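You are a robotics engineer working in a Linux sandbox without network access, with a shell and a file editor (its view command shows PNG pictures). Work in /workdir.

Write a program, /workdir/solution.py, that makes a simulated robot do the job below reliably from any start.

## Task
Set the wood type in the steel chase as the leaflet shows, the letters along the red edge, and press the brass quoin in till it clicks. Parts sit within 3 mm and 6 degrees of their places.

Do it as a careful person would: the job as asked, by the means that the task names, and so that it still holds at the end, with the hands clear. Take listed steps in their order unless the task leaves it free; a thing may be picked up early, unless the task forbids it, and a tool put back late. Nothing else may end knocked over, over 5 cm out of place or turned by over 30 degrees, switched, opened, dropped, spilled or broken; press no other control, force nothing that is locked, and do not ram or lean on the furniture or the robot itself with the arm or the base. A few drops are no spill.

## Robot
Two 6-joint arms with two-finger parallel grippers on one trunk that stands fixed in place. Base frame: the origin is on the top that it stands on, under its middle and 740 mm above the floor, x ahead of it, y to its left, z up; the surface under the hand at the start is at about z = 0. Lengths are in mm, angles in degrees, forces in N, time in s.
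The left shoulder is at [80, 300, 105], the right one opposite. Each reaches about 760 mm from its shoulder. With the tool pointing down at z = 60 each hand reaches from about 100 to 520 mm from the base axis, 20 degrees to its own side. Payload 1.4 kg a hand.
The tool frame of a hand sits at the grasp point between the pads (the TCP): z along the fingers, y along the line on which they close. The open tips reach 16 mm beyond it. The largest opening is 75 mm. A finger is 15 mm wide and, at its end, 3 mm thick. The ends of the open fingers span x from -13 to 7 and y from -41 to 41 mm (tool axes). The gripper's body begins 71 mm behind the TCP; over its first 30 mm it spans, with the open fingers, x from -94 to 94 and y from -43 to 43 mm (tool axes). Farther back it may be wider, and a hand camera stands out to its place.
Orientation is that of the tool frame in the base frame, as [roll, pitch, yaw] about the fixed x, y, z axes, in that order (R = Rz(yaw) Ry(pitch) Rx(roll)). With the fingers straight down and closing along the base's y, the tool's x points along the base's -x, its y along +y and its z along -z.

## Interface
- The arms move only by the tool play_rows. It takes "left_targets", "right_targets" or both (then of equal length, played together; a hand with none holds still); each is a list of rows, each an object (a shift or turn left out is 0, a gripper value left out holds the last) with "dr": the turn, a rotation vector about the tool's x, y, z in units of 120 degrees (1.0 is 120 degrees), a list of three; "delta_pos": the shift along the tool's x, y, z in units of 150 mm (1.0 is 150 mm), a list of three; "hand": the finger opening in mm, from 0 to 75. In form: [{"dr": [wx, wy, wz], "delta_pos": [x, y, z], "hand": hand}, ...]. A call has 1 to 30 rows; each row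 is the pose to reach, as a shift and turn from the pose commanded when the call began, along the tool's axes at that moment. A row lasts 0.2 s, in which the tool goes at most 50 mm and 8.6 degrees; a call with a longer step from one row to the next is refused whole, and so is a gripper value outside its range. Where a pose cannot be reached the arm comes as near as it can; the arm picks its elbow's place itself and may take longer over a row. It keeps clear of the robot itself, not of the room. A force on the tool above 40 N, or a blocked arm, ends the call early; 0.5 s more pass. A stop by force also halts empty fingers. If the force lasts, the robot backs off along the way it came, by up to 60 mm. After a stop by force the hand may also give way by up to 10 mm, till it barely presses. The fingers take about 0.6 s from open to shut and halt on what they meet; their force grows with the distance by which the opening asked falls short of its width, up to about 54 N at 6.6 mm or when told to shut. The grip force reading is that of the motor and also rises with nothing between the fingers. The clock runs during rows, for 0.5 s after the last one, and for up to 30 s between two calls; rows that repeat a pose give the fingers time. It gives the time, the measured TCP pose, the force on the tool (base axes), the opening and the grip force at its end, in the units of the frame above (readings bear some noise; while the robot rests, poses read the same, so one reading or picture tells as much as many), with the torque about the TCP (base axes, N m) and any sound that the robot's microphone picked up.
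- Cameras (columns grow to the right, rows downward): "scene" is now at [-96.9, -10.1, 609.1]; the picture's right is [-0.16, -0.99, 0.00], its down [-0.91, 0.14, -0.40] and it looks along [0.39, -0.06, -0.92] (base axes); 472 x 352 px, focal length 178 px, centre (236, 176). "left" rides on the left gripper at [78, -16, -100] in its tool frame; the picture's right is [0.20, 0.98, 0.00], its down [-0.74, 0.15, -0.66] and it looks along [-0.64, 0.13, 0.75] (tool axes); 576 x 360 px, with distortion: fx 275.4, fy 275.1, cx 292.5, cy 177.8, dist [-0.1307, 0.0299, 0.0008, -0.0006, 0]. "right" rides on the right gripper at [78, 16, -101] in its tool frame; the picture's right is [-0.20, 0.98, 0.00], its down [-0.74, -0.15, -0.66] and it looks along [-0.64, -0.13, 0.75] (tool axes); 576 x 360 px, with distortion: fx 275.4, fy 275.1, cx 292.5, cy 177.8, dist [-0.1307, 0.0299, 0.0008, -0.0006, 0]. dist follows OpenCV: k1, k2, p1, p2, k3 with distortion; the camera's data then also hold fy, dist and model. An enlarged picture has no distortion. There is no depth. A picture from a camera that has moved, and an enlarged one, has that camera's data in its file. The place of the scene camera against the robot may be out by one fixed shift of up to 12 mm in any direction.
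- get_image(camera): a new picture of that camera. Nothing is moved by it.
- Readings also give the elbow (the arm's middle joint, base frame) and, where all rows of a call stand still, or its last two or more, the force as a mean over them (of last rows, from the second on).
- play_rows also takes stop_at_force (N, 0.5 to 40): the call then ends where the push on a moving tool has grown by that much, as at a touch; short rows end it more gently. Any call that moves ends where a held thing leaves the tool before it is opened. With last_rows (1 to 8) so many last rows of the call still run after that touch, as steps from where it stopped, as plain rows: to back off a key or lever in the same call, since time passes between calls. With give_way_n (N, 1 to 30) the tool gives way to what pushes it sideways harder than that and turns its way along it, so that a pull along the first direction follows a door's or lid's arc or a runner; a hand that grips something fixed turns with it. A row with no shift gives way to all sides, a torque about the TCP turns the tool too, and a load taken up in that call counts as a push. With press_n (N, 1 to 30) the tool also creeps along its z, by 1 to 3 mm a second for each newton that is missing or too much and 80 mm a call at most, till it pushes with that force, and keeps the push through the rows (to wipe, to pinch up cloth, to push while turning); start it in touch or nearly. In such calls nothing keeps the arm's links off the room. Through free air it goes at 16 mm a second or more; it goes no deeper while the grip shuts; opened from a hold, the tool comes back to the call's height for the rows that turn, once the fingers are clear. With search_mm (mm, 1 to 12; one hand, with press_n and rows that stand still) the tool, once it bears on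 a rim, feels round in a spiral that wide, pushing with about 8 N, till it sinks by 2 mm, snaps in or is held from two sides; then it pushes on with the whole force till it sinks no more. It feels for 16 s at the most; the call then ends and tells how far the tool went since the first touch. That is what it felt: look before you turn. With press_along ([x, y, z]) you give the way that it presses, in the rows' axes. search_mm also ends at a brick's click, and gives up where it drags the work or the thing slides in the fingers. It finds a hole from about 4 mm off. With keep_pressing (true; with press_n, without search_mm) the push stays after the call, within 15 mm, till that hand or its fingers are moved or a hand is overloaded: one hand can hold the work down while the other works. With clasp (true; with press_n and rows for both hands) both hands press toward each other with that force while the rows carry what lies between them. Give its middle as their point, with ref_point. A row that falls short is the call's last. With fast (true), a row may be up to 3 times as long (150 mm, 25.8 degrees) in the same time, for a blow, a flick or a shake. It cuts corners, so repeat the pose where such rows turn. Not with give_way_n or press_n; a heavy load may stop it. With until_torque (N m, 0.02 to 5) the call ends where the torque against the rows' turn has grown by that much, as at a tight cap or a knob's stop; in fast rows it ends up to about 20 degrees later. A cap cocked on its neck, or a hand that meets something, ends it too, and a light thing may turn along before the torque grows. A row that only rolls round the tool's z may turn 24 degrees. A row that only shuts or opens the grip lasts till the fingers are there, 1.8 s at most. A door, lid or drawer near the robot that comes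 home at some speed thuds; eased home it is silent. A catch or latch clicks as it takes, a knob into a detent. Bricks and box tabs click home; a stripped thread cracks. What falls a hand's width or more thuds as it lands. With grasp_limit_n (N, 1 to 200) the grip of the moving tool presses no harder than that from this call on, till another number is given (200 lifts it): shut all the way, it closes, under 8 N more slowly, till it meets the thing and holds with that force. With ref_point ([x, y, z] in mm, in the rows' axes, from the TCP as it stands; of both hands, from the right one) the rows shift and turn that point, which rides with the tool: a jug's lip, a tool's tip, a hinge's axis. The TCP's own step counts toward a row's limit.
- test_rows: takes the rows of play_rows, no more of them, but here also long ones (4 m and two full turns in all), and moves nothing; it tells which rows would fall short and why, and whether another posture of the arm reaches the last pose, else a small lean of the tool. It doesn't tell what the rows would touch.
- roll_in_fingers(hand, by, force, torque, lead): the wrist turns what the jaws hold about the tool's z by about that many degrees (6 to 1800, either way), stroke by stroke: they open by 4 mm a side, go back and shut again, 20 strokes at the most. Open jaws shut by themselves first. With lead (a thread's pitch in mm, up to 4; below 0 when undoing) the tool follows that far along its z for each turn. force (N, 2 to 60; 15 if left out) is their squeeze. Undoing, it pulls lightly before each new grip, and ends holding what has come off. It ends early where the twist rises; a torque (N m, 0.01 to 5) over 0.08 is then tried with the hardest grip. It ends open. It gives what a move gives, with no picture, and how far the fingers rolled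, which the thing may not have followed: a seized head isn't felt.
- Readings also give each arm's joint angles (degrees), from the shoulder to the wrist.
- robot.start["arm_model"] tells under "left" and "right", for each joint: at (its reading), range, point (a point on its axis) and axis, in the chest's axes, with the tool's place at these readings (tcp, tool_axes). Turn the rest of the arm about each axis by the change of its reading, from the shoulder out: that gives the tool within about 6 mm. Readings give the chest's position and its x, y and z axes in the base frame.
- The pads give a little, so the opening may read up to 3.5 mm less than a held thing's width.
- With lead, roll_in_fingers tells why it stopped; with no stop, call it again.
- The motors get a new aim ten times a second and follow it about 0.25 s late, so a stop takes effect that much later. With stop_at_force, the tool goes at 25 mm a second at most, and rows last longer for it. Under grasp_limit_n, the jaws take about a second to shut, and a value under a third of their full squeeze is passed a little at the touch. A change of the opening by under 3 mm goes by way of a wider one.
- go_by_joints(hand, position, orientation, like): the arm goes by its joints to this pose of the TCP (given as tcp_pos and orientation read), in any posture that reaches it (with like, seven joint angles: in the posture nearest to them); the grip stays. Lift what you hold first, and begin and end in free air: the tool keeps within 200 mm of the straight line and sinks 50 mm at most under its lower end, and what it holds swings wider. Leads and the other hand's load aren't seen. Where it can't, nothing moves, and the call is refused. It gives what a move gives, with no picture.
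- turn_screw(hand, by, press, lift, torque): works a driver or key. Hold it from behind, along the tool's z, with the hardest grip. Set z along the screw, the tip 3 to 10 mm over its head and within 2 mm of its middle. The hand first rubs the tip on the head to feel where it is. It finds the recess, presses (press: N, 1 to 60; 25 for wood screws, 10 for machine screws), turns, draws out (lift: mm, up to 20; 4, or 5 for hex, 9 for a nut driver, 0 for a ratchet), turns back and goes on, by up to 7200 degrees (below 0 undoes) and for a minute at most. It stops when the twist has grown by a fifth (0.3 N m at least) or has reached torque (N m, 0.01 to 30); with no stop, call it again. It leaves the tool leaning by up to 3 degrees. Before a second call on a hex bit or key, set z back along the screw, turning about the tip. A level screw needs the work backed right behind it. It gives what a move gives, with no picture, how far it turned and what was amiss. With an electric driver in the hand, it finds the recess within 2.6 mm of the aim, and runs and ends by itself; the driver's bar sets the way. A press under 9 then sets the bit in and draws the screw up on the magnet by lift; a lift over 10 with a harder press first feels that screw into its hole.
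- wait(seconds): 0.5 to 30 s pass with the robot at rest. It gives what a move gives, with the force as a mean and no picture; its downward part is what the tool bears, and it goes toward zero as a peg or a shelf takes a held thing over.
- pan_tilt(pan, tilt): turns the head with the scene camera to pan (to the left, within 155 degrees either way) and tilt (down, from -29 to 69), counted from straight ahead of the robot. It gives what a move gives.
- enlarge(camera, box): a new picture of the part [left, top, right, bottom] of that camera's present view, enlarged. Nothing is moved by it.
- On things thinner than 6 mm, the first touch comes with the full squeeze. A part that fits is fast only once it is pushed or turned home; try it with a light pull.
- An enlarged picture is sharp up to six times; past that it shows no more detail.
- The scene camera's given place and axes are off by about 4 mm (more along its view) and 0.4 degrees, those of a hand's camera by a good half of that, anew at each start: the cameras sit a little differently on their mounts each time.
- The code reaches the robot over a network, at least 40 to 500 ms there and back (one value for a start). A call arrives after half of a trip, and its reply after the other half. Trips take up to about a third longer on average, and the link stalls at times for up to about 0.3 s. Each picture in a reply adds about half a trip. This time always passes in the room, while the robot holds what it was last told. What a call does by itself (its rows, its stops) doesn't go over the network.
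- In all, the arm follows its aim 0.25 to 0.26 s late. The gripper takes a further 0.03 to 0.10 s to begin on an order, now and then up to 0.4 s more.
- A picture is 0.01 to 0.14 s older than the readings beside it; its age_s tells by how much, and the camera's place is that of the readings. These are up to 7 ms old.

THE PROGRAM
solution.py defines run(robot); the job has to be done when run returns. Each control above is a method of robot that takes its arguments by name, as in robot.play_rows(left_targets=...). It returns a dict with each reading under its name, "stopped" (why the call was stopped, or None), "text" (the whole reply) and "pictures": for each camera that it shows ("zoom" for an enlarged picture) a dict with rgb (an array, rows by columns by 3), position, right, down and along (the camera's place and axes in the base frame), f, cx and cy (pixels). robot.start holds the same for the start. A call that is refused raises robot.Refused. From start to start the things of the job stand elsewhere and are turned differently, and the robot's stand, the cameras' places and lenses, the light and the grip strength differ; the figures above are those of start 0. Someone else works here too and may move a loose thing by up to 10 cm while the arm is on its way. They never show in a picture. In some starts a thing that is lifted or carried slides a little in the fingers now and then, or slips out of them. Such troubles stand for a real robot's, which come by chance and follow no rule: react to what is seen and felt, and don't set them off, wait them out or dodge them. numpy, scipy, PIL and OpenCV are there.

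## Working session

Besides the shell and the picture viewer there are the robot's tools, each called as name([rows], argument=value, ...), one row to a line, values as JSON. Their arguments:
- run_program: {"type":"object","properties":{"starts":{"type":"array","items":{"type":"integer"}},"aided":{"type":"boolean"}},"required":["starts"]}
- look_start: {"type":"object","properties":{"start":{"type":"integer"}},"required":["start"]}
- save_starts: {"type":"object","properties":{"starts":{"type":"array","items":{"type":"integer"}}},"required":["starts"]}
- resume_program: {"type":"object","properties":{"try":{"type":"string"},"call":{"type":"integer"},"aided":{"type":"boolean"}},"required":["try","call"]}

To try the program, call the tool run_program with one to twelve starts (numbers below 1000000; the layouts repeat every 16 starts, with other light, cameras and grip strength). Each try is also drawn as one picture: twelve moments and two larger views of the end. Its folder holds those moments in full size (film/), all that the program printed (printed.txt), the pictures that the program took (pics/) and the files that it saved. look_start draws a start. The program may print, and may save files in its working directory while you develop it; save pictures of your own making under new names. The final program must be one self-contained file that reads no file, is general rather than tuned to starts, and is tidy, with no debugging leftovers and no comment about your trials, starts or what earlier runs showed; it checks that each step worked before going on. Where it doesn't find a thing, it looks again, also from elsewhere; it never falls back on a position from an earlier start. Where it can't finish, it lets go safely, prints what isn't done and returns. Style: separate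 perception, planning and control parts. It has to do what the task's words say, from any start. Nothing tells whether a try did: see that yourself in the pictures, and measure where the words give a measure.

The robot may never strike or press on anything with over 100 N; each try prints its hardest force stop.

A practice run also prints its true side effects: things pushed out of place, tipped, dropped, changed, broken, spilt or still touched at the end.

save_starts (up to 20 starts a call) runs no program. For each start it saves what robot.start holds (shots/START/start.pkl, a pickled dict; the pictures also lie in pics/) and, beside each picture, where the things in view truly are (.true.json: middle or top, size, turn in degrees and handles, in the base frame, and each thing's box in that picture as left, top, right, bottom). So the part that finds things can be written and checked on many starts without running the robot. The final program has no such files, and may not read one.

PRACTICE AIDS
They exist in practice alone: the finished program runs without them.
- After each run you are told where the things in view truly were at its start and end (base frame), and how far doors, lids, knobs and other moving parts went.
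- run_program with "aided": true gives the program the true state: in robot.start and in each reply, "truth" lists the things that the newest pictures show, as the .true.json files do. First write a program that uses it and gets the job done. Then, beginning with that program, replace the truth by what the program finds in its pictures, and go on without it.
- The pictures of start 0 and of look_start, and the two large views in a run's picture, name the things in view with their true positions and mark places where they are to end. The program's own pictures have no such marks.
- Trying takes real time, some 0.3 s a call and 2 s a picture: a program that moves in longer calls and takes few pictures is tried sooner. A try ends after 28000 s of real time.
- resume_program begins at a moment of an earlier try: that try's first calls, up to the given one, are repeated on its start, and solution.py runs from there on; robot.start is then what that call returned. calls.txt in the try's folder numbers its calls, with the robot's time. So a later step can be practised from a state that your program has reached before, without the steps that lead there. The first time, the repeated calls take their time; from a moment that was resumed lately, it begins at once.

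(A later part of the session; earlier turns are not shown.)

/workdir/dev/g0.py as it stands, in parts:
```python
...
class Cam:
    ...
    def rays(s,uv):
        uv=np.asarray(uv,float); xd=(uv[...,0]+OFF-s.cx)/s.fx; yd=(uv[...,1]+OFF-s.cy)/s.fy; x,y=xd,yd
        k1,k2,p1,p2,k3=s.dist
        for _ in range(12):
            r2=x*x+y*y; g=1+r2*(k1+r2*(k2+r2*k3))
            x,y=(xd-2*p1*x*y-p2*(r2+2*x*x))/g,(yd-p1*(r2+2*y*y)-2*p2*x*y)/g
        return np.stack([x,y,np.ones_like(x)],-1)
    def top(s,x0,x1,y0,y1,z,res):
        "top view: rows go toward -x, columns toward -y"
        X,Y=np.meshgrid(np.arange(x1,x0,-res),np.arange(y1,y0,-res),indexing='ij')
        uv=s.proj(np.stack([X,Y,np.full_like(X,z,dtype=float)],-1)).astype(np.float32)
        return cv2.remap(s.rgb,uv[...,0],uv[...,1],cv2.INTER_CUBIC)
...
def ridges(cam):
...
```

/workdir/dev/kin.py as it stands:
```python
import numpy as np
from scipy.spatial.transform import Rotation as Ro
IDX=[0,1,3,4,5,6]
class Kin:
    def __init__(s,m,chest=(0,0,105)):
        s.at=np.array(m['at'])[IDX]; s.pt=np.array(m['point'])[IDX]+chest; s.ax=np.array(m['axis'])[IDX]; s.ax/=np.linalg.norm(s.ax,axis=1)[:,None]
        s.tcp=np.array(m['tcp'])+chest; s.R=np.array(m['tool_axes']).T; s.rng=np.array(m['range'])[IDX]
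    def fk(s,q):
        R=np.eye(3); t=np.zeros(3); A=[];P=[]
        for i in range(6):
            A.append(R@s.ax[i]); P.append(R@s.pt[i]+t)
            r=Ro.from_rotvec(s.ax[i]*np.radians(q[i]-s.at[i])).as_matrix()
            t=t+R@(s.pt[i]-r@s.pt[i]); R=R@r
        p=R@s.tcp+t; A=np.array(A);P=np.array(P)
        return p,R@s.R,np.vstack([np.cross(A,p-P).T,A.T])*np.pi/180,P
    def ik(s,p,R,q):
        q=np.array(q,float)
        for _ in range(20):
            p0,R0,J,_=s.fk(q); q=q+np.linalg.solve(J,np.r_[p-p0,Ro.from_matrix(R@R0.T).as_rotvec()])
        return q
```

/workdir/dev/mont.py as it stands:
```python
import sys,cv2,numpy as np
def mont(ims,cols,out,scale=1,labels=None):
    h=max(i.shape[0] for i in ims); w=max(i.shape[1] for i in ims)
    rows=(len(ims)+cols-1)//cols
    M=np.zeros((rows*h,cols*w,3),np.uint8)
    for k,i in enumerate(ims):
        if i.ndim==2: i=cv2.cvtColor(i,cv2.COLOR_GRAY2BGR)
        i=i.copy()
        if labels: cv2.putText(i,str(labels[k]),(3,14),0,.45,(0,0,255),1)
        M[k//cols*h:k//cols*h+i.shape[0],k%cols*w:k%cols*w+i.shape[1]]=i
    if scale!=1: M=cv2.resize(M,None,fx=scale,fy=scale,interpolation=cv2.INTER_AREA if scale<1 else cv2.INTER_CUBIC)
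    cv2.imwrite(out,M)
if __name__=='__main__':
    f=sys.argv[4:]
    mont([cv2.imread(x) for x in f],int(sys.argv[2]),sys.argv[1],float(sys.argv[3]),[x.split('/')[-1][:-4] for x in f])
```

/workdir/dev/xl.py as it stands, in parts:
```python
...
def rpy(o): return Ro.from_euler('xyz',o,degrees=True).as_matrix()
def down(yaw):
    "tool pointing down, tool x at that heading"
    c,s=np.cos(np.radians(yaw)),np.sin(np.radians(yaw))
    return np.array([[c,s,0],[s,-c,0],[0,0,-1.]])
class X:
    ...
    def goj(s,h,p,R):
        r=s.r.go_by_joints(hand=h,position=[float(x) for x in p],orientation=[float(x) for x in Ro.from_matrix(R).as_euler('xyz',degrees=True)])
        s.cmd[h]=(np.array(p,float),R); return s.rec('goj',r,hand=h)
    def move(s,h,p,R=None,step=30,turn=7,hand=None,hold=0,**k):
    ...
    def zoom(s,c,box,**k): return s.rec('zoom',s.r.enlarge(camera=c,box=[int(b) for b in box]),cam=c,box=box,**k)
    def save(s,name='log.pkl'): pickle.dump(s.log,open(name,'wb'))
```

View /workdir/pics/a.png

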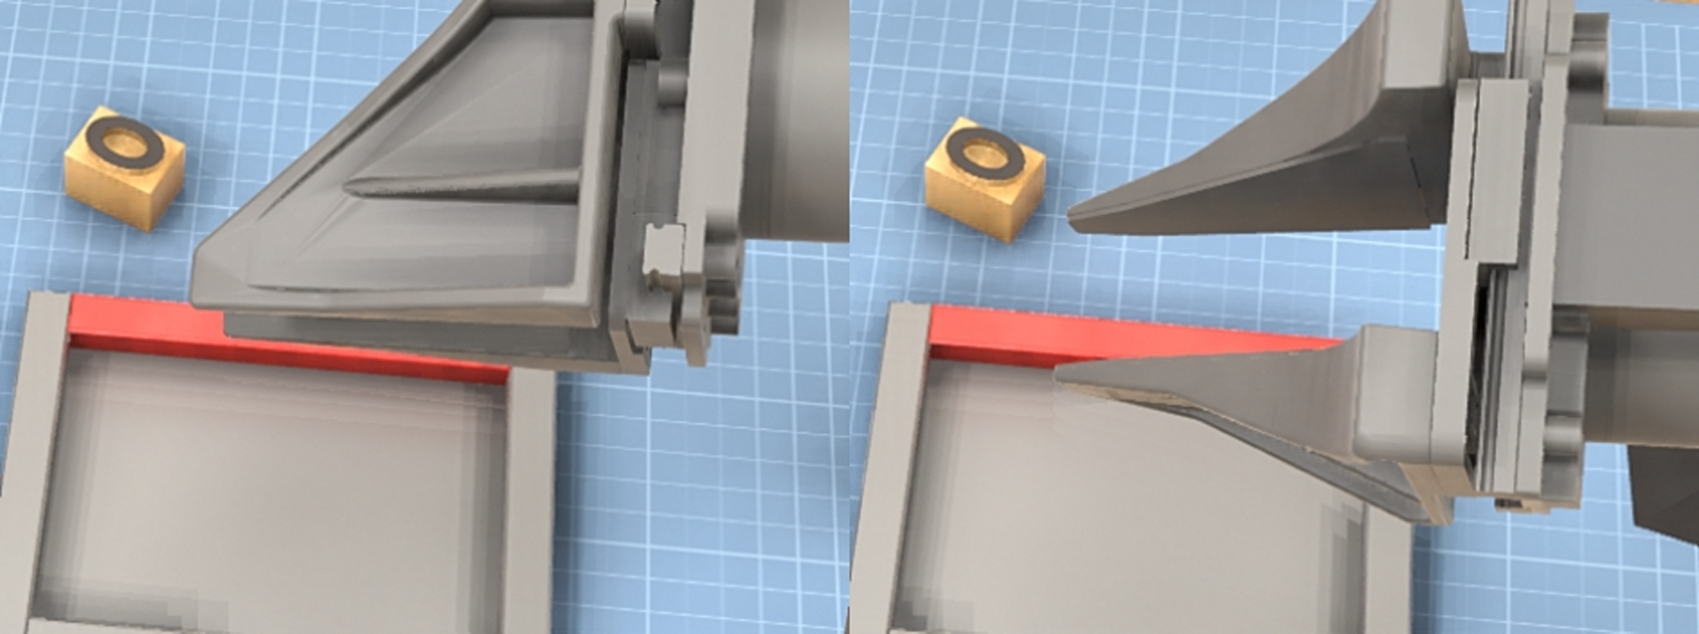

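```bash
cd /workdir/dev; cat > t4.py <<'E'
from g0 import *
import matplotlib
E
python3 -c "import matplotlib; print(matplotlib.__version__)"; python3 -c "import numba" ; which gcc; cat > t4.py <<'E'
from g0 import *
from kin import *
np.set_printoptions(suppress=True,precision=2,linewidth=200)
D=pickle.load(open('cal.pkl','rb'))
img=np.full((600,1500,3),255,np.uint8)
for j,x in enumerate(D['3','right'][:4]):
    cam=x['cam']; cam.pos=np.r_[(x['p']+x['dd']-(x['Rc']@cam.R.T)@(x['p']-cam.pos))]; cam.R=x['Rc']
    c=np.round((cam.pos+cam.R@cam.rays([288,70])*(cam.pos[2]-6)/-(cam.R@cam.rays([288,70]))[2]))[:2].astype(int)
    x0=(c[0]-15)//50*50+15-50; y0=(c[1]+5)//50*50-5-50
    T=cam.top(x0,x0+150,y0,y0+150,6,.1)[::-1,::-1].astype(float); g=np.log(T.mean(2)+1); g[T[...,2]<1.15*T[...,0]+3]=np.nan
    for ax in (0,1):
        pr=np.nanmedian(g,axis=1-ax); pr=pr-np.nanmedian(pr)
        cv2.polylines(img,[np.c_[np.arange(1500)+1,np.nan_to_num(200+300*ax-pr*600)].astype(np.int32)],False,[(255,0,0),(0,150,0),(0,0,255),(0,0,0)][j])
for k in range(0,1500,100): cv2.line(img,(k,0),(k,600),(200,200,200))
cv2.imwrite('../pics/a.png',img)
E
python3 t4.py 2>/dev/null
```

```text
Traceback (most recent call last):
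  File "<string>", line 1, in <module>
    import matplotlib; print(matplotlib.__version__)
    ^^^^^^^^^^^^^^^^^
ModuleNotFoundError: No module named 'matplotlib'
Traceback (most recent call last):
  File "<string>", line 1, in <module>
    import numba
ModuleNotFoundError: No module named 'numba'
which: no gcc in (/usr/local/sbin:/usr/local/bin:/usr/sbin:/usr/bin:/sbin:/bin)
```

View /workdir/pics/a.png

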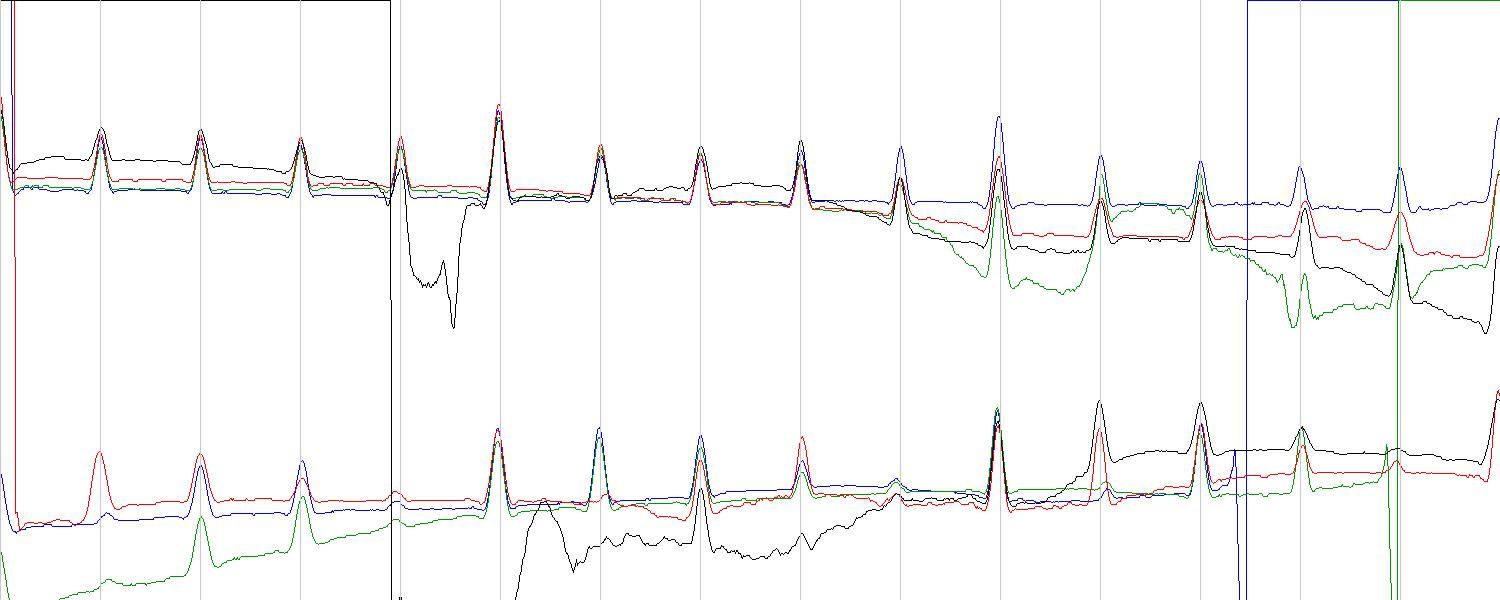

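```bash
cd /workdir/dev
cat > t5.py <<'E'
from g0 import *
from kin import *
from mont import mont
np.set_printoptions(suppress=True,precision=2,linewidth=200)
D=pickle.load(open('cal.pkl','rb'))
ims=[]
for k,v in D.items():
    for x in v:
        if x['info']['inl']<.9:
            im=x['cam'].rgb[:,:,::-1].copy(); p,n,w=ridges(x['cam']); im[p[:,1].astype(int),p[:,0].astype(int)]=(0,0,255); ims.append(im); print(k,x['info']['n'],round(x['info']['inl'],2))
mont(ims[:9],3,'../pics/a.png')
E
python3 t5.py
```

```text
('3', 'left') 3760 0.51
('3', 'left') 6350 0.89
('3', 'left') 4403 0.57
('4', 'right') 7554 0.65
('4', 'right') 4131 0.51
('4', 'right') 4686 0.48
('4', 'left') 2856 0.9
('4', 'left') 4685 0.56
('6', 'left') 7455 0.61
```

View /workdir/pics/a.png

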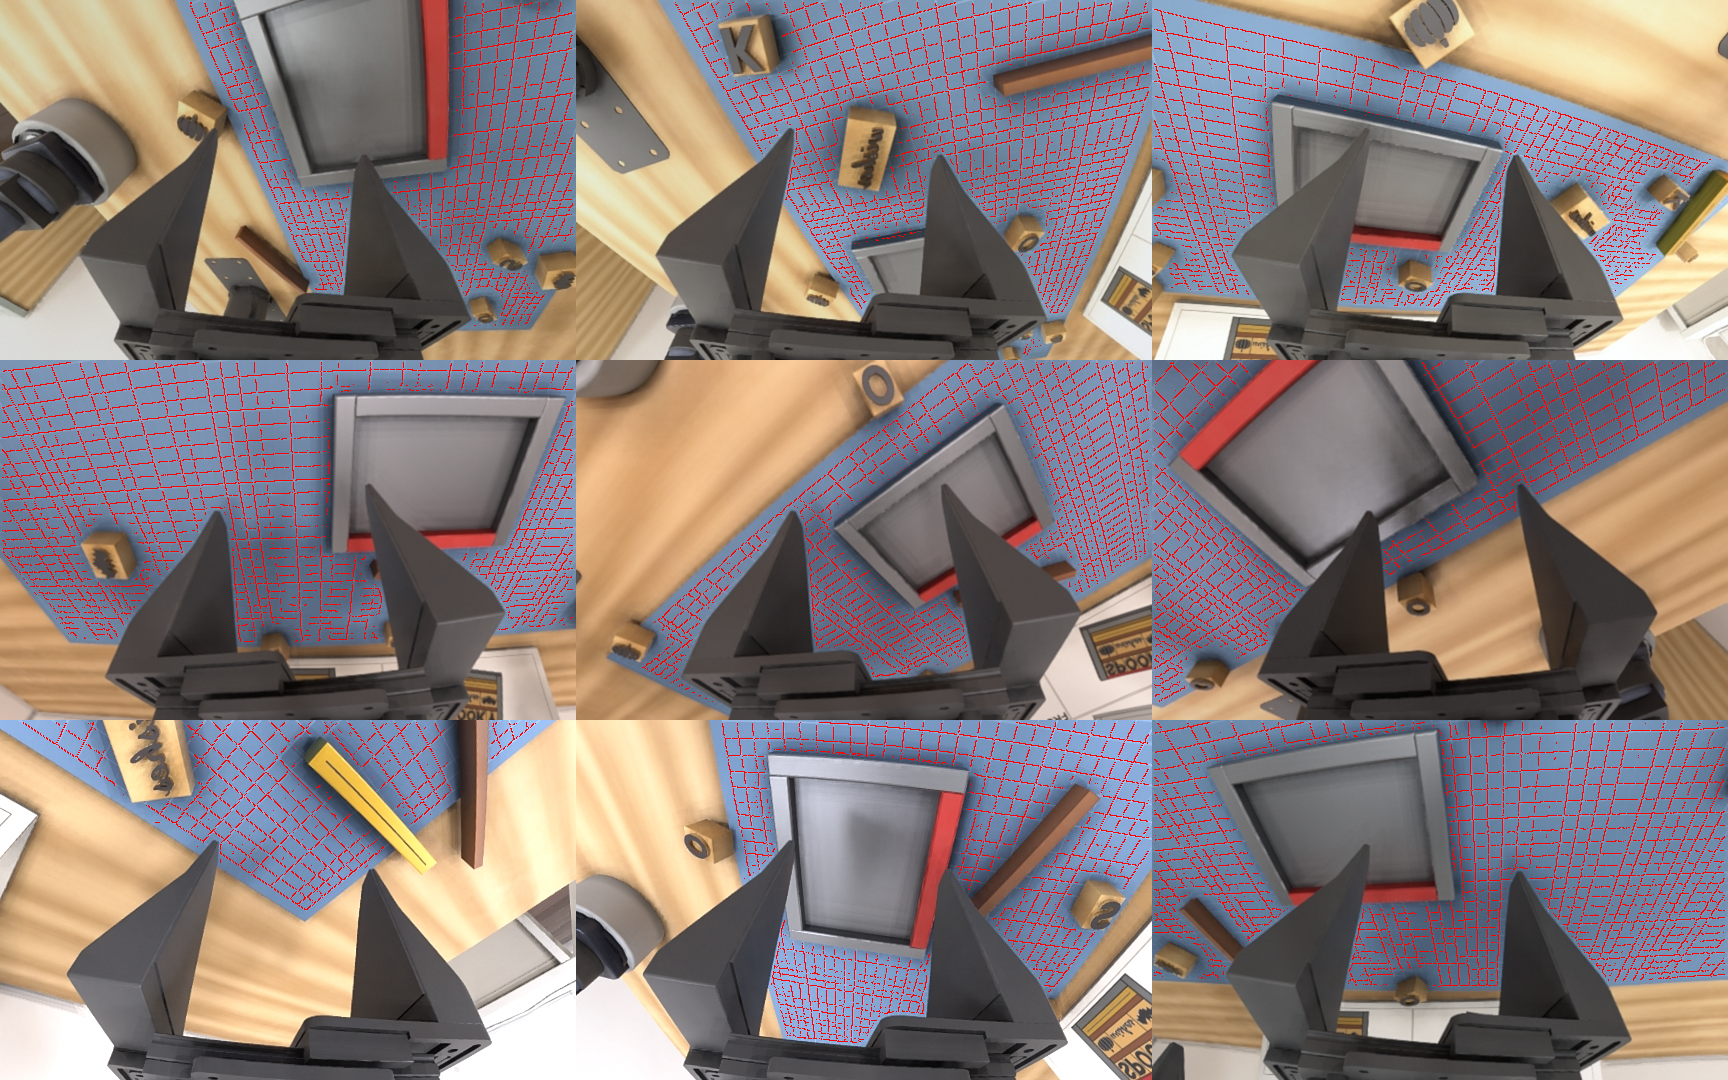

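```bash
mkdir -p /workdir/src && cd /workdir/src && cat > p0_geometry.py <<'E'
# ======================================================================================
# Geometry: poses are 4 x 4 matrices, lengths mm, angles degrees
# ======================================================================================

EX, EY, EZ = np.eye(3)


def pose_of(position=(0, 0, 0), rotation=None):
    pose = np.eye(4)
    pose[:3, 3] = position
    if rotation is not None:
        pose[:3, :3] = rotation
    return pose


def turn(vector):
    """Rotation matrix of a rotation vector in degrees."""
    return cv2.Rodrigues(np.radians(np.asarray(vector, float)))[0]


def turn_vector(rotation):
    return Rotation.from_matrix(rotation).as_rotvec(degrees=True)


def inverse(pose):
    return pose_of(-pose[:3, :3].T @ pose[:3, 3], pose[:3, :3].T)


def apply(pose, points):
    return np.asarray(points, float) @ pose[:3, :3].T + pose[:3, 3]


def shifted(pose, shift):
    return pose_of(pose[:3, 3] + shift, pose[:3, :3])


def nudged(pose, step):
    """The pose shifted by step[:3] and turned about its own origin by step[3:], in outer axes."""
    return pose_of(pose[:3, 3] + step[:3], turn(step[3:]) @ pose[:3, :3])


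def step_between(start, end):
    """The step that nudges start into end."""
    return np.r_[end[:3, 3] - start[:3, 3], turn_vector(end[:3, :3] @ start[:3, :3].T)]


def gap_between(start, end):
    """Distance and angle between two poses."""
    step = step_between(start, end)
    return norm(step[:3]), norm(step[3:])


def unit(vectors):
    return vectors / np.maximum(norm(vectors, axis=-1, keepdims=True), 1e-9)


def angle_about(axis, start, end):
    """The turn about axis that brings start closest to end."""
    (a, b, c), (d, e, f), (g, h, i) = axis, start, end
    sine = a * (e * i - f * h) + b * (f * g - d * i) + c * (d * h - e * g)
    return math.degrees(math.atan2(sine, start @ end - (axis @ start) * (axis @ end)))


def turn_onto(start, end):
    """The least rotation that takes the direction start to the direction end."""
    axis = unit(np.cross(start, end))
    return turn(axis * angle_about(axis, start, end))


def box_corners(low, high):
    return np.array(list(itertools.product(*zip(low, high))), float)


def spread(sizes):
    """Information matrix of independent errors of these sizes."""
    return np.diag(1 / np.square(np.asarray(sizes, float)))
E
cat > p2_view.py <<'E'
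# ======================================================================================
# Perception: pictures, and where they were taken
# ======================================================================================

class View:
    """A picture with its lens and the pose of its camera."""

    def __init__(self, picture):
        self.rgb = picture["rgb"]
        self.size = np.array(self.rgb.shape[1::-1])
        self.focal = np.array([picture["f"], picture.get("fy", picture["f"])])
        self.centre = np.array([picture["cx"], picture["cy"]]) - 0.5
        self.distortion = np.array(picture.get("dist", np.zeros(5)), float)
        axes = np.array([picture["right"], picture["down"], picture["along"]], float).T
        self.pose = pose_of(picture["position"], Rotation.from_matrix(axes).as_matrix())

    @property
    def eye(self):
        return self.pose[:3, 3]

    def _bend(self, flat):
        k1, k2, p1, p2, k3 = self.distortion
        x, y = flat[..., 0], flat[..., 1]
        r2 = np.minimum(x * x + y * y, 3)
        gain = r2 * (k1 + r2 * (k2 + r2 * k3))
        return np.stack([x * gain + 2 * p1 * x * y + p2 * (r2 + 2 * x * x),
                         y * gain + 2 * p2 * x * y + p1 * (r2 + 2 * y * y)], -1)

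    def project(self, points):
        local = (np.asarray(points, float) - self.eye) @ self.pose[:3, :3]
        flat = local[..., :2] / np.maximum(local[..., 2:], 1)
        if self.distortion.any():
            flat = flat + self._bend(flat)
        return flat * self.focal + self.centre

    def rays(self, pixels):
        """Directions of pixels in the camera's own axes."""
        bent = flat = (np.asarray(pixels, float) - self.centre) / self.focal
        for _ in range(10 if self.distortion.any() else 0):
            flat = bent - self._bend(flat)
        return np.concatenate([flat, np.ones_like(flat[..., :1])], -1)

    def on_level(self, pixels, height):
        """Where the rays of pixels meet the level plane at that height."""
        rays = self.rays(pixels) @ self.pose[:3, :3].T
        return self.eye + rays * (height - self.eye[2]) / np.minimum(rays[..., 2:], -1e-3)

    def inside(self, pixels, margin=2):
        return ((pixels >= margin) & (pixels <= self.size - 1 - margin)).all(-1)

    def scale(self, point):
        """Pixels per mm at that point."""
        return self.focal[0] / max((point - self.eye) @ self.pose[:3, 2], 1)

    @cached_property
    def tones(self):
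        """Slightly smoothed colours on a scale that makes shade and light weigh alike."""
        return np.log(cv2.GaussianBlur(self.rgb.astype(np.float32), (0, 0), 0.7) + 25)


def sample(image, pixels):
    """The image's values at these (rows x columns x 2) pixel positions."""
    pixels = np.asarray(pixels, np.float32)
    return cv2.remap(image, pixels[..., 0], pixels[..., 1], cv2.INTER_LINEAR,
                     borderMode=cv2.BORDER_REPLICATE)


def is_blue(rgb):
    red, green, blue = np.moveaxis(np.asarray(rgb, np.float32), -1, 0)
    return (blue > 1.15 * red) & (green > 1.06 * red) & (blue > 45)


def grid_lines(view):
    """Rays to points on the mat's light lines, and the planes through the eye that hold them."""
    image = cv2.GaussianBlur(view.rgb.astype(np.float32), (0, 0), 1.0)
    on_mat = cv2.erode(is_blue(image).astype(np.uint8), np.ones((7, 7)), borderValue=0) > 0
    grey = np.log(image.mean(2) + 5)
    gx, gy, gxx, gyy, gxy = (cv2.Sobel(grey, cv2.CV_32F, dx, dy, scale=2 ** (dx + dy) / 16)
                             for dx, dy in ((1, 0), (0, 1), (2, 0), (0, 2), (1, 1)))
    root = np.hypot((gxx - gyy) / 2, gxy)
    across, along = (gxx + gyy) / 2 - root, (gxx + gyy) / 2 + root
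    angle = np.arctan2(cv2.GaussianBlur(-gxy, (0, 0), 1.5), cv2.GaussianBlur((gyy - gxx) / 2, (0, 0), 1.5)) / 2
    offset = -(gx * np.cos(angle) + gy * np.sin(angle)) / np.minimum(across, -1e-6)
    found = on_mat & (across < -0.006) & (np.abs(offset) < 0.6) & (np.abs(along) < -0.5 * across)
    normals = np.stack([np.cos(angle[found]), np.sin(angle[found])], 1)
    pixels = np.argwhere(found)[:, ::-1] + offset[found][:, None] * normals
    rays = view.rays(pixels)
    return rays, unit(np.cross(rays, view.rays(pixels + normals[:, ::-1] * [-1, 1])))


def square_to_grid(rotation, planes):
    """Turns the camera till the lines run along the axes; tells for each line the axis it crosses."""
    for tolerance in (0.15, 0.1, 0.07, 0.05, 0.04, 0.03):
        normals = planes @ rotation.T
        crosses = (np.abs(normals[:, 1]) > np.abs(normals[:, 0])).astype(int)
        directions = np.eye(3)[1 - crosses]
        misfit = (normals * directions).sum(1)
        slope = np.cross(normals, directions)
        weighted = slope.T / (1 + (misfit / tolerance) ** 2) ** 2
        rotation = turn(np.degrees(-np.linalg.solve(weighted @ slope + 0.05 * np.eye(3), weighted @ misfit))) @ rotation
    return rotation, crosses, np.abs(misfit) < 0.1


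def grid_guesses(rotation, eye, rays, crosses):
    """Camera poses near this one at which the lines fall into step with the grid, best first."""
    few = slice(None, None, len(rays) // 500 + 1)
    rays, crosses = rays[few], crosses[few]
    heights = eye[2] + np.arange(-18, 18.1, 0.4)
    guesses = []
    for lean in itertools.product((-1.2, -0.6, 0, 0.6, 1.2), repeat=2):
        leaned = turn(np.r_[lean, 0] * min(1, 200 / eye[2])) @ rotation
        flat = rays @ leaned.T
        flat = flat[:, :2] / -flat[:, 2:]
        weight = np.exp(-((flat - np.median(flat, 0)) ** 2).sum(1) / 0.6)
        beat = np.stack([np.exp(2j * np.pi / GRID * np.outer(heights, flat[crosses == k, k]).astype(np.float32))
                         @ weight[crosses == k] for k in (0, 1)], 1)
        best = np.abs(beat).sum(1).argmax()
        position = np.r_[-np.angle(beat[best]) * GRID / (2 * np.pi), heights[best]]
        guesses.append((np.abs(beat[best]).sum(), pose_of(position, leaned)))
    return [pose for _, pose in sorted(guesses, key=lambda guess: -guess[0])]


def lock_to_grid(camera, rays, crosses, focal):
    """Refines a camera pose on the grid; gives it with its information and the share of lines met."""
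    axes = np.eye(3)[crosses]
    for tolerance in (3, 2, 1.5, 1, 0.7, 0.5, 0.4, 0.4):
        world = rays @ camera[:3, :3].T
        reach = (world * axes).sum(1) / -world[:, 2]
        gradient = camera[2, 3] * (axes + reach[:, None] * EZ) / -world[:, 2:]
        mm_per_pixel = norm(gradient, axis=1) / focal
        misfit = ((camera[crosses, 3] + camera[2, 3] * reach + GRID / 2) % GRID - GRID / 2) / mm_per_pixel
        slope = np.c_[axes[:, :2], reach, np.radians(np.cross(world, gradient))] / mm_per_pixel[:, None]
        weighted = slope.T / (1 + (misfit / tolerance) ** 2) ** 2
        information = weighted @ slope + 1e-3 * np.eye(6)
        camera = nudged(camera, -np.linalg.solve(information, weighted @ misfit))
    share = min(np.mean(np.abs(misfit[crosses == k]) < 0.8) for k in (0, 1))
    return camera, information, share


def locate_on_grid(views, grid):
    """The true pose of the camera that took these views, to the nearest grid cell of its given
    pose; None where too little of the mat shows. grid is the frame of a crossing of lines."""
    rays, planes = (np.vstack(each) for each in zip(*map(grid_lines, views)))
    given = inverse(grid) @ views[0].pose
    below = (rays @ given[:3, :3].T)[:, 2] < -0.4 * norm(rays, axis=1)
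    few = slice(None, None, int(below.sum()) // 12000 + 1)
    rays, planes = rays[below][few], planes[below][few]
    if len(rays) < 400:
        return None
    rotation, crosses, straight = square_to_grid(given[:3, :3], planes)
    rays, crosses = rays[straight], crosses[straight]
    if min(np.sum(crosses == 0), np.sum(crosses == 1)) < 120:
        return None
    for guess in grid_guesses(rotation, given[:3, 3], rays, crosses)[:6]:
        camera, information, share = lock_to_grid(guess, rays, crosses, views[0].focal[0])
        if share > 0.8 and np.linalg.inv(information)[2, 2] < 0.5 ** 2:
            middle = np.median(rays, 0)
            spots = [pose[:3, 3] - pose[:3, :3] @ middle * pose[2, 3] / (pose[2, :3] @ middle)
                     for pose in (given, camera)]
            return grid @ shifted(camera, np.round((spots[0] - spots[1]) / GRID) * GRID)
    return None
E
cat > p5_kinematics.py <<'E'
# ======================================================================================
# Planning: the arm's kinematics
# ======================================================================================

JOINTS = [0, 1, 3, 4, 5, 6]     # of the seven that are reported, the third never moves


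class Kinematics:
    """A base turn, three parallel joints, and a wrist whose two axes cross."""

    def __init__(self, model, chest):
        self.home_angles = np.array(model["at"])[JOINTS]
        self.limits = np.array(model["range"])[JOINTS]
        self.points = apply(chest, np.array(model["point"])[JOINTS])
        self.axes = unit(np.array(model["axis"])[JOINTS] @ chest[:3, :3].T)
        tool_axes = Rotation.from_matrix(np.array(model["tool_axes"]).T).as_matrix()
        self.home = chest @ pose_of(model["tcp"], tool_axes)
        self.wrist = self.points[5] + self.axes[5] * ((self.points[4] - self.points[5]) @ self.axes[5])

    def chain(self, angles):
        """The tool's pose, and each joint's point and axis."""
        moved, points, axes = np.eye(4), [], []
        for point, axis, angle in zip(self.points, self.axes, angles - self.home_angles):
            points.append(apply(moved, point))
            axes.append(moved[:3, :3] @ axis)
            rotation = turn(axis * angle)
            moved = moved @ pose_of(point - rotation @ point, rotation)
        return moved @ self.home, np.array(points), np.array(axes)

    def forward(self, angles):
        return self.chain(angles)[0]

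    def solve(self, tool):
        """The elbow-up joint angles for a tool pose, limits aside; None beyond the arm's length."""
        (base, shoulder, elbow, bend, _, _), (up, side, _, _, sway, roll) = self.points, self.axes
        motion = tool @ inverse(self.home)
        wrist = apply(motion, self.wrist)
        heading = angle_about(up, self.wrist - base, wrist - base)
        back = turn(-up * heading)
        wrist, rest = base + back @ (wrist - base), back @ motion[:3, :3]
        level = np.cross(sway, side)
        sideways = np.clip(side @ rest @ roll, -1, 1)
        swayed = side * sideways + level * np.sign(level @ roll) * math.sqrt(1 - sideways ** 2)
        swing, pitch = angle_about(sway, roll, swayed), angle_about(side, swayed, rest @ roll)
        spin = angle_about(roll, side, turn(-sway * swing) @ turn(-side * pitch) @ rest @ side)
        reach = wrist - turn(side * pitch) @ (self.wrist - bend) - shoulder
        upper, lower = elbow - shoulder, bend - elbow
        cosine = (reach @ reach - upper @ upper - lower @ lower) / (2 * norm(upper) * norm(lower))
        if abs(cosine) > 1:
            return None
        fold = math.degrees(math.acos(cosine)) - angle_about(side, upper, lower)
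        lift = angle_about(side, upper + turn(side * fold) @ lower, reach)
        angles = self.home_angles + [heading, lift, fold, pitch - lift - fold, swing, spin]
        return (angles + 180) % 360 - 180

    def room(self, angles):
        """Degrees left to the nearest joint limit, or to an arm too straight or folded to be steady."""
        if angles is None:
            return -180
        return min((angles - self.limits[:, 0]).min(), (self.limits[:, 1] - angles).min(),
                   angles[2] - 22, 170 - angles[2])
E
cat > head.py <<'E'
import itertools
import math
from dataclasses import dataclass, field
from functools import cached_property

import cv2
import numpy as np
from numpy.linalg import norm
from scipy.spatial.transform import Rotation
E
cat > p1_things.py <<'E'
GRID = 10.0
E
cat > ../dev/build.py <<'E'
import glob,sys
def source():
    return '\n\n\n'.join(open(f).read().strip('\n') for f in ['/workdir/src/head.py']+sorted(glob.glob('/workdir/src/p*.py')))+'\n'
if __name__=='__main__':
    s=source(); open('/workdir/dev/S.py','w').write(s)
    if len(sys.argv)>1: open('/workdir/solution.py','w').write(s)
E
cd ../dev; python3 build.py; cat > t6.py <<'E'
from S import *
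import pickle,glob,time
from xl import rpy
np.set_printoptions(suppress=True,precision=2,linewidth=200)
D={}; t0=time.time()
for d in sorted(glob.glob('/workdir/runs/006*')):
    log=pickle.load(open(d+'/log.pkl','rb')); st=log[0][2]
    for tag,m,r in log[1:]:
        if tag!='img': continue
        h=m['cam'];L=m['last']; q=np.array(L[h+'_joint angles'])[JOINTS]; T=pose_of(L[h+'_tcp_pos'],rpy(L[h+'_orientation']))
        K=Kinematics(st['arm_model'][h],pose_of(st['chest position'],np.array(st['chest axes']).T))
        qs=K.solve(T); e=gap_between(K.forward(qs),T)
        if abs(qs-q).max()>.25 or e[0]>.3: print('ik',qs-q,e)
        v=View(r['pictures'][h]); C=locate_on_grid([v],pose_of([5,5,6]))
        if C is None: print('fail',d,h); continue
        D.setdefault((d[-1],h),[]).append(dict(q=qs,T=T,mount=inverse(T)@v.pose,C=C,K=K))
print(time.time()-t0)
pickle.dump(D,open('cal2.pkl','wb'))
def design(x,kind):
    T,P,A=x['K'].chain(x['q']); p=T[:3,3]; J=np.vstack([np.radians(np.cross(A,p-P)).T,A.T])
    cols=[J]; pri=[2]*6
    W=P[4]-A[4]*((P[4]-P[5])@A[4])
    ms=[(1.2,(P[1]+P[2])/2,1),(1.0,(P[2]+P[3])/2,2),(.4,P[3],2),(.7,W,3),(.7,W+T[:3,2]*75,5)]
    tau=np.array([sum(m*np.cross(c-P[j],[0,0,-9.81e-3])@A[j] for m,c,k in ms if k>=j) for j in range(6)])
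    if 'g' in kind: cols.append(J[:,1:5]*tau[1:5]); pri+=[.3,.3,1,1]
    if 'b' in kind: cols.append(np.eye(6)[:,:3]); pri+=[5]*3
    if 't' in kind: cols.append(np.vstack([np.radians(np.cross(np.eye(3)[:2],p-P[0])).T,np.eye(3)[:2].T])); pri+=[1,1]
    if 'm' in kind: cols.append(np.kron(np.eye(2),T[:3,:3])); pri+=[2]*3+[.3]*3
    if 's' in kind: cols.append(J*(x['q']-[20,20,90,70,90,0])/57); pri+=[.7]*6
    return np.hstack(cols),np.array(pri)
for k,v in D.items():
  for kind in ('m','mg','mgbt','mgbts'):
    Y=np.array([step_between(x['T'],x['C']@inverse(x['mount'])) for x in v]); A=np.array([design(x,kind)[0] for x in v]); pri=design(v[0],kind)[1]
    for sx in (30,10,5,2,1,.6,.6):
        w=1/np.array([sx,sx,.5,.15,.15,.15]); Aw=(A*w[:,None]).reshape(-1,len(pri))
        th=np.linalg.solve(Aw.T@Aw+np.diag(1/pri**2),Aw.T@(Y*w).ravel()); res=Y-A@th
        if sx<30: Y[:,:2]-=np.round(res[:,:2]/10)*10
    print(k,kind,res.std(0),th if kind=='mgbt' else '')
E
python3 t6.py | tr -s ' '
```

```text
fail /workdir/runs/006_start3 right
fail /workdir/runs/006_start3 left
fail /workdir/runs/006_start3 left
fail /workdir/runs/006_start3 left
fail /workdir/runs/006_start4 right
fail /workdir/runs/006_start4 right
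fail /workdir/runs/006_start4 left
fail /workdir/runs/006_start4 left
fail /workdir/runs/006_start6 right
fail /workdir/runs/006_start6 left
7.2574145793914795
('3', 'right') m [1.02 1.64 0.77 0.21 0.14 0.16] 
('3', 'right') mg [2.15 1.37 0.61 0.17 0.11 0.16] 
('3', 'right') mgbt [0.32 0.73 0.25 0.05 0.07 0.16] [-0.13 -0.12 0.1 0.97 -0.35 -0.88 0.03 0.02 1.25 1.54 5.06 1.35 -0.97 -0.07 -0.52 0.74 -0.6 -1.62 -0.01 0.2 -0.01]
('3', 'right') mgbts [0.28 0.7 0.24 0.05 0.06 0.14] 
('3', 'left') m [1.86 2.09 0.99 0.28 0.2 0.11] 
('3', 'left') mg [0.75 1.36 0.65 0.22 0.11 0.11] 
('3', 'left') mgbt [0.32 0.76 0.19 0.1 0.08 0.13] [ 0.37 -0.09 0.04 1.36 1.63 -1.62 0.04 0.03 0.97 1.69 6.97 -12.57 -2.11 0.14 -0.7 2.62 0.45 -1.39 0.21 -0.01 0.03]
('3', 'left') mgbts [0.3 0.72 0.21 0.08 0.08 0.11] 
('4', 'right') m [1.67 2.33 1. 0.22 0.26 0.2 ] 
('4', 'right') mg [1.87 2.19 0.84 0.18 0.18 0.2 ] 
('4', 'right') mgbt [0.5 0.56 0.19 0.07 0.1 0.17] [-0.87 -0.3 0.77 -0.53 -3.2 1.33 0.05 -0.06 0.87 1.18 9.61 -5.14 -0.52 -0.43 -0.59 0.67 0.3 -1.69 0.04 -0.17 0.02]
('4', 'right') mgbts [0.44 0.52 0.2 0.09 0.09 0.14] 
('4', 'left') m [0.69 1.25 0.73 0.32 0.18 0.16] 
('4', 'left') mg [0.69 1.23 0.64 0.26 0.17 0.16] 
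('4', 'left') mgbt [0.29 0.71 0.19 0.06 0.07 0.17] [ 0.18 0.05 0.06 2. 0.91 1.29 0.03 0.17 1.25 0.91 13.08 -0.61 -1.51 -0.33 -0.75 -3.24 -0.2 0.92 0.23 -0.11 -0.03]
('4', 'left') mgbts [0.29 0.62 0.17 0.05 0.07 0.14] 
('6', 'right') m [0.72 1.33 0.57 0.16 0.13 0.23] 
('6', 'right') mg [0.72 1.28 0.55 0.15 0.1 0.22] 
('6', 'right') mgbt [2.08 1.61 0.3 0.13 0.12 0.22] [-0.6 -0.09 -1.74 2.7 -0.96 2.07 0.02 0.3 1.93 0.99 8.49 8.11 -8.3 0. -0.32 -1.87 -2.17 -4.04 -0.1 0.05 0.08]
('6', 'right') mgbts [2.1 1.61 0.31 0.13 0.13 0.17] 
('6', 'left') m [1.3 1.32 1.57 0.32 0.21 0.2 ] 
('6', 'left') mg [1.09 1.19 1.34 0.28 0.13 0.2 ] 
('6', 'left') mgbt [0.37 0.71 0.41 0.05 0.09 0.18] [-0.79 0.28 1.04 2.43 -3.05 -1.56 0.05 -0.05 1.11 1.46 13.91 -6.23 -4.24 0.05 -1.5 -0.14 0.38 -0.46 0.22 -0.2 0.03]
('6', 'left') mgbts [0.4 0.63 0.36 0.05 0.08 0.17] 
```

```bash
cd /workdir/dev; cat > t7.py <<'E'
from S import *
import S,pickle,glob,time
np.set_printoptions(suppress=True,precision=2,linewidth=200)
orig=S.lock_to_grid; rec=[]
def lk(g,r,c,f):
    o=orig(g,r,c,f); rec.append((round(o[2],2),np.sqrt(np.linalg.inv(o[1])[2,2]).round(2))); return o
S.lock_to_grid=lk; firsts=[]
for d in sorted(glob.glob('/workdir/runs/006*')):
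    log=pickle.load(open(d+'/log.pkl','rb')); st=log[0][2]
    for tag,m,r in log[1:]:
        if tag!='img': continue
        h=m['cam']; rec.clear()
        v=View(r['pictures'][h]); C=locate_on_grid([v],pose_of([5,5,6]))
        if C is None: print('fail',d[-1],h,[(float(a),float(b)) for a,b in rec])
        else: firsts.append((len(rec),float(rec[-1][0])))
print(sorted(firsts)[:25],sorted(firsts)[-8:])
E
python3 t7.py
```

```text
fail 3 right [(0.61, 0.17), (0.58, 0.15), (0.53, 0.16), (0.55, 0.15), (0.38, 0.15), (0.43, 0.21)]
fail 3 left [(0.33, 0.12), (0.34, 0.13), (0.34, 0.14), (0.37, 0.13), (0.34, 0.15), (0.37, 0.12)]
fail 3 left [(0.6, 0.16), (0.36, 0.2), (0.38, 0.1), (0.36, 0.14), (0.38, 0.11), (0.36, 0.13)]
fail 3 left [(0.42, 0.11), (0.41, 0.11), (0.4, 0.1), (0.4, 0.1), (0.46, 0.09), (0.4, 0.11)]
fail 4 right [(0.59, 0.09), (0.45, 0.1), (0.39, 0.18), (0.38, 0.14), (0.39, 0.1), (0.48, 0.17)]
fail 4 right [(0.33, 0.22), (0.33, 0.24), (0.35, 0.29), (0.31, 0.28), (0.33, 0.24), (0.3, 0.27)]
fail 4 left [(0.51, 0.11), (0.49, 0.11), (0.44, 0.12), (0.42, 0.12), (0.41, 0.12), (0.4, 0.12)]
fail 4 left [(0.75, 0.06), (0.54, 0.08), (0.48, 0.11), (0.41, 0.11), (0.43, 0.09), (0.41, 0.2)]
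fail 6 right [(0.43, 0.15), (0.39, 0.17), (0.37, 0.2), (0.39, 0.14), (0.35, 0.15), (0.37, 0.19)]
fail 6 left [(0.34, 0.17), (0.33, 0.16), (0.33, 0.15), (0.31, 0.16), (0.33, 0.17), (0.32, 0.16)]
[(1, 0.88), (1, 0.89), (1, 0.92), (1, 0.92), (1, 0.93), (1, 0.93), (1, 0.94), (1, 0.94), (1, 0.95), (1, 0.95), (1, 0.95), (1, 0.95), (1, 0.95), (1, 0.95), (1, 0.96), (1, 0.96), (1, 0.96), (1, 0.96), (1, 0.96), (1, 0.96), (1, 0.96), (1, 0.96), (1, 0.96), (1, 0.96), (1, 0.96)] [(1, 0.99), (1, 0.99), (1, 0.99), (1, 0.99), (1, 0.99), (1, 0.99), (1, 0.99), (3, 0.94)]
```

```bash
cd /workdir/dev; cat > t7.py <<'E'
from S import *
import S,pickle,glob,time
np.set_printoptions(suppress=True,precision=2,linewidth=200)
E=[]
for d in sorted(glob.glob('/workdir/runs/006*')):
    log=pickle.load(open(d+'/log.pkl','rb')); st=log[0][2]
    for tag,m,r in log[1:]:
        if tag!='img': continue
        h=m['cam']
        v=View(r['pictures'][h]); G=pose_of([5,5,6]); C=locate_on_grid([v],G)
        rays,planes=grid_lines(v); below=(rays@v.pose[:3,:3].T)[:,2]<-.4*norm(rays,axis=1); rays,planes=rays[below],planes[below]
        R,cr,ok=square_to_grid(v.pose[:3,:3],planes)
        if C is None:
            best=max((lock_to_grid(g,rays[ok],cr[ok],275) for w in itertools.product((-1.5,0,1.5),(-1.5,0,1.5),(-1,0,1)) for g in grid_guesses(turn(w)@R,v.eye-[0,0,6],rays[ok],cr[ok])[:1]),key=lambda o:o[2])
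            print('fail',d[-1],h,round(best[2],2),turn_vector(R@best[0][:3,:3].T),best[0][2,3]+6-v.eye[2],ok.mean().round(2))
        else: E.append(turn_vector(R@C[:3,:3].T))
print(np.std(E,0),np.abs(E).max(0))
E
python3 t7.py
```

```text
fail 3 right 0.97 [-1.53  2.98  0.34] -0.0337252771494434 0.58
fail 3 left 0.97 [ 2.51  5.57 -0.22] 2.3250523117367266 0.67
fail 3 left 0.97 [-2.72  3.98  0.11] 2.6246953323750972 0.68
fail 3 left 0.97 [-2.96  2.89  0.26] 3.8273262798200847 0.77
fail 4 right 0.94 [-1.54  4.41 -0.01] 1.380642954957068 0.68
fail 4 right 0.5 [-3.49  1.78 -0.05] 12.6458907286883 0.63
fail 4 left 0.98 [-3.09  1.45 -0.66] 0.5032956076385062 0.64
fail 4 left 0.94 [ 3.03 -2.66 -0.05] 2.1015888922101738 0.71
fail 6 right 0.97 [-3.37  3.07  0.32] 0.2588667496644348 0.73
fail 6 left 0.82 [-3.63  4.28 -0.  ] 0.8709906608709161 0.66
[2.13 1.98 0.4 ] [4.75 4.91 0.84]
```

```bash
cd /workdir/src; python3 - <<'E'
s=open('p2_view.py').read()
old=s[s.index("    normals = np.stack([np.cos(angle[found])"):s.index("def square_to_grid")]
new='''    normals = np.stack([np.cos(angle[found]), np.sin(angle[found])], 1)
    pixels = np.argwhere(found)[:, ::-1] + offset[found][:, None] * normals
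    if len(pixels) < 50:
        return np.zeros((0, 3)), np.zeros((0, 3))
    tangents, tree, straight = normals[:, ::-1] * [-1, 1], cKDTree(pixels), np.ones(len(pixels), bool)
    for span in (4, 9):
        (miss_a, a), (miss_b, b) = tree.query(pixels + span * tangents), tree.query(pixels - span * tangents)
        met = np.maximum(miss_a, miss_b) < 1.3
        tangents = np.where(met[:, None], unit(pixels[a] - pixels[b]), tangents)
    rays = view.rays(pixels[met])
    return rays, unit(np.cross(rays, view.rays((pixels + tangents)[met])))


'''
new=new.replace("tangents, tree, straight = normals[:, ::-1] * [-1, 1], cKDTree(pixels), np.ones(len(pixels), bool)","tangents, tree = normals[:, ::-1] * [-1, 1], cKDTree(pixels)")
s=s.replace(old,new).replace("(0.15, 0.1, 0.07, 0.05, 0.04, 0.03)","(0.15, 0.1, 0.07, 0.05, 0.03, 0.02, 0.02, 0.02)").replace("np.abs(misfit) < 0.1\n","np.abs(misfit) < 0.08\n")
open('p2_view.py','w').write(s)
s=open('head.py').read().replace("from scipy.spatial.transform","from scipy.spatial import cKDTree\nfrom scipy.spatial.transform"); open('head.py','w').write(s)
E
cd ../dev; python3 build.py; time python3 t7.py; python3 t6.py | tr -s ' ' | grep -v -E " m | mg |mgbts"
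```

```text
[0.14 0.1  0.03] [0.85 0.38 0.08]
10.901278495788574
('3', 'right') mgbt [0.35 0.72 0.28 0.06 0.08 0.16] [-0.16 -0.23 0.15 1.06 -0.31 -0.91 0.04 0. 1.18 1.56 5.08 1.6 -1.66 -0.04 -0.5 0.67 -0.49 -1.88 -0.03 0.2 -0.01]
('3', 'left') mgbt [1.84 1.93 0.44 0.12 0.15 0.12] [ 1.08 -0.82 -1.55 3.63 1.79 -0.97 0.08 0.02 1.32 -0.08 5.63 -6.82 -8.96 -0.03 -0.87 -1.82 3.09 2.06 0.29 -0.06 -0.03]
('4', 'right') mgbt [0.52 0.54 0.21 0.07 0.1 0.17] [-0.94 -0.16 0.68 -0.54 -3.16 1.28 0.04 -0.04 0.93 1.76 9.47 -4.92 -0.88 -0.37 -0.69 0.51 0.41 -2.1 0.02 -0.22 0.02]
('4', 'left') mgbt [0.29 0.67 0.21 0.08 0.06 0.17] [ 0.17 0.09 0.34 1.99 0.9 1.3 0.03 0.12 1.26 1.05 13.08 -0.66 -1.35 -0.33 -0.78 -3.23 -0.14 1.05 0.23 -0.1 -0.03]
('6', 'right') mgbt [2.08 1.55 0.33 0.13 0.13 0.23] [-0.54 0.01 -1.8 2.72 -0.95 2.11 0.01 0.29 1.9 0.83 8.29 7.91 -7.82 0.01 -0.3 -1.46 -2.15 -3.57 -0.1 0.06 0.08]
('6', 'left') mgbt [0.39 0.69 0.43 0.06 0.09 0.18] [-0.8 0.21 1.21 2.53 -3.02 -1.55 0.06 -0.09 1.15 1.49 14.06 -6.44 -4.83 0. -1.5 -0.21 0.42 -0.59 0.23 -0.22 0.03]
real	0m12.731s
user	0m24.014s
sys	0m0.358s
```

```bash
cd /workdir; sed -i 's/itertools.product((-1.2, -0.6, 0, 0.6, 1.2), repeat=2)/itertools.product((-0.5, 0, 0.5), repeat=2)/; s/given\[:3, 3\], rays, crosses)\[:6\]/given[:3, 3], rays, crosses)[:4]/' src/p2_view.py; python3 dev/build.py
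cat > solution.py <<'E'
import sys,os,time
sys.path.insert(0,'/workdir/dev')
from xl import *
from S import *
def run(robot):
    x=X(robot); t0=time.time(); st=robot.start
    T=st['truth']; T=T['things'] if isinstance(T,dict) else T
    K={h:Kinematics(st['arm_model'][h],pose_of(st['chest position'])) for h in ('left','right')}
    mount={h:inverse(pose_of(*x.pose(h)))@View(st['pictures'][h]).pose for h in K}
    x.goj('left',[330,330,130],down(180)); x.goj('right',[330,-330,130],down(180))
    last=None
    for t in sorted(T,key=lambda t:t['centre'][1]):
        if 'board' in t['name'] or 'leaflet' in t['name']: continue
        c=np.array(t['centre'])+[0,0,8]; h='left' if c[1]>0 else 'right'
        if last and last!=h: x.move(last,x.cmd[last][0]+[0,0,50]); x.goj(last,[330,-330,130],down(180))
        last=h; big=t['size'][0]>100
        opts=[]
        for pitch in (-25,0):
            o=[]
            for yaw in range(0,360,20):
                R=down(yaw)@turn([0,-pitch,0]); cam=pose_of((0,0,0),R)@mount[h]
                d=cam[:3,:3]@unit(np.array([0,-.36,1])); P=pose_of(c-d*(210 if big else 160)-cam[:3,3],R)
                P[2,3]=max(P[2,3],62)
                if K[h].room(K[h].solve(P))>6 and P[0,3]-P[0,0]*100<470 and P[0,3]+P[0,0]*100<480: o.append(P)
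            opts+= [o[len(o)//2]] if pitch and o else [o[0],o[-1]] if o else []
        for P in opts:
            x.goj(h,P[:3,3]+[0,0,50],P[:3,:3]); x.move(h,P[:3,3])
            v=View(x.img(h,what=t)['pictures'][h]); u=v.project(c); w=150 if big else 64
            b=np.array([u[0]-w,u[1]-w*.625,u[0]+w,u[1]+w*.625]); b[[1,3]]-=min(b[1],0); x.zoom(h,b,what=t)
            x.move(h,P[:3,3]+[0,0,50])
    x.save(); print(time.time()-t0)
E
```

```text
(no output)
```

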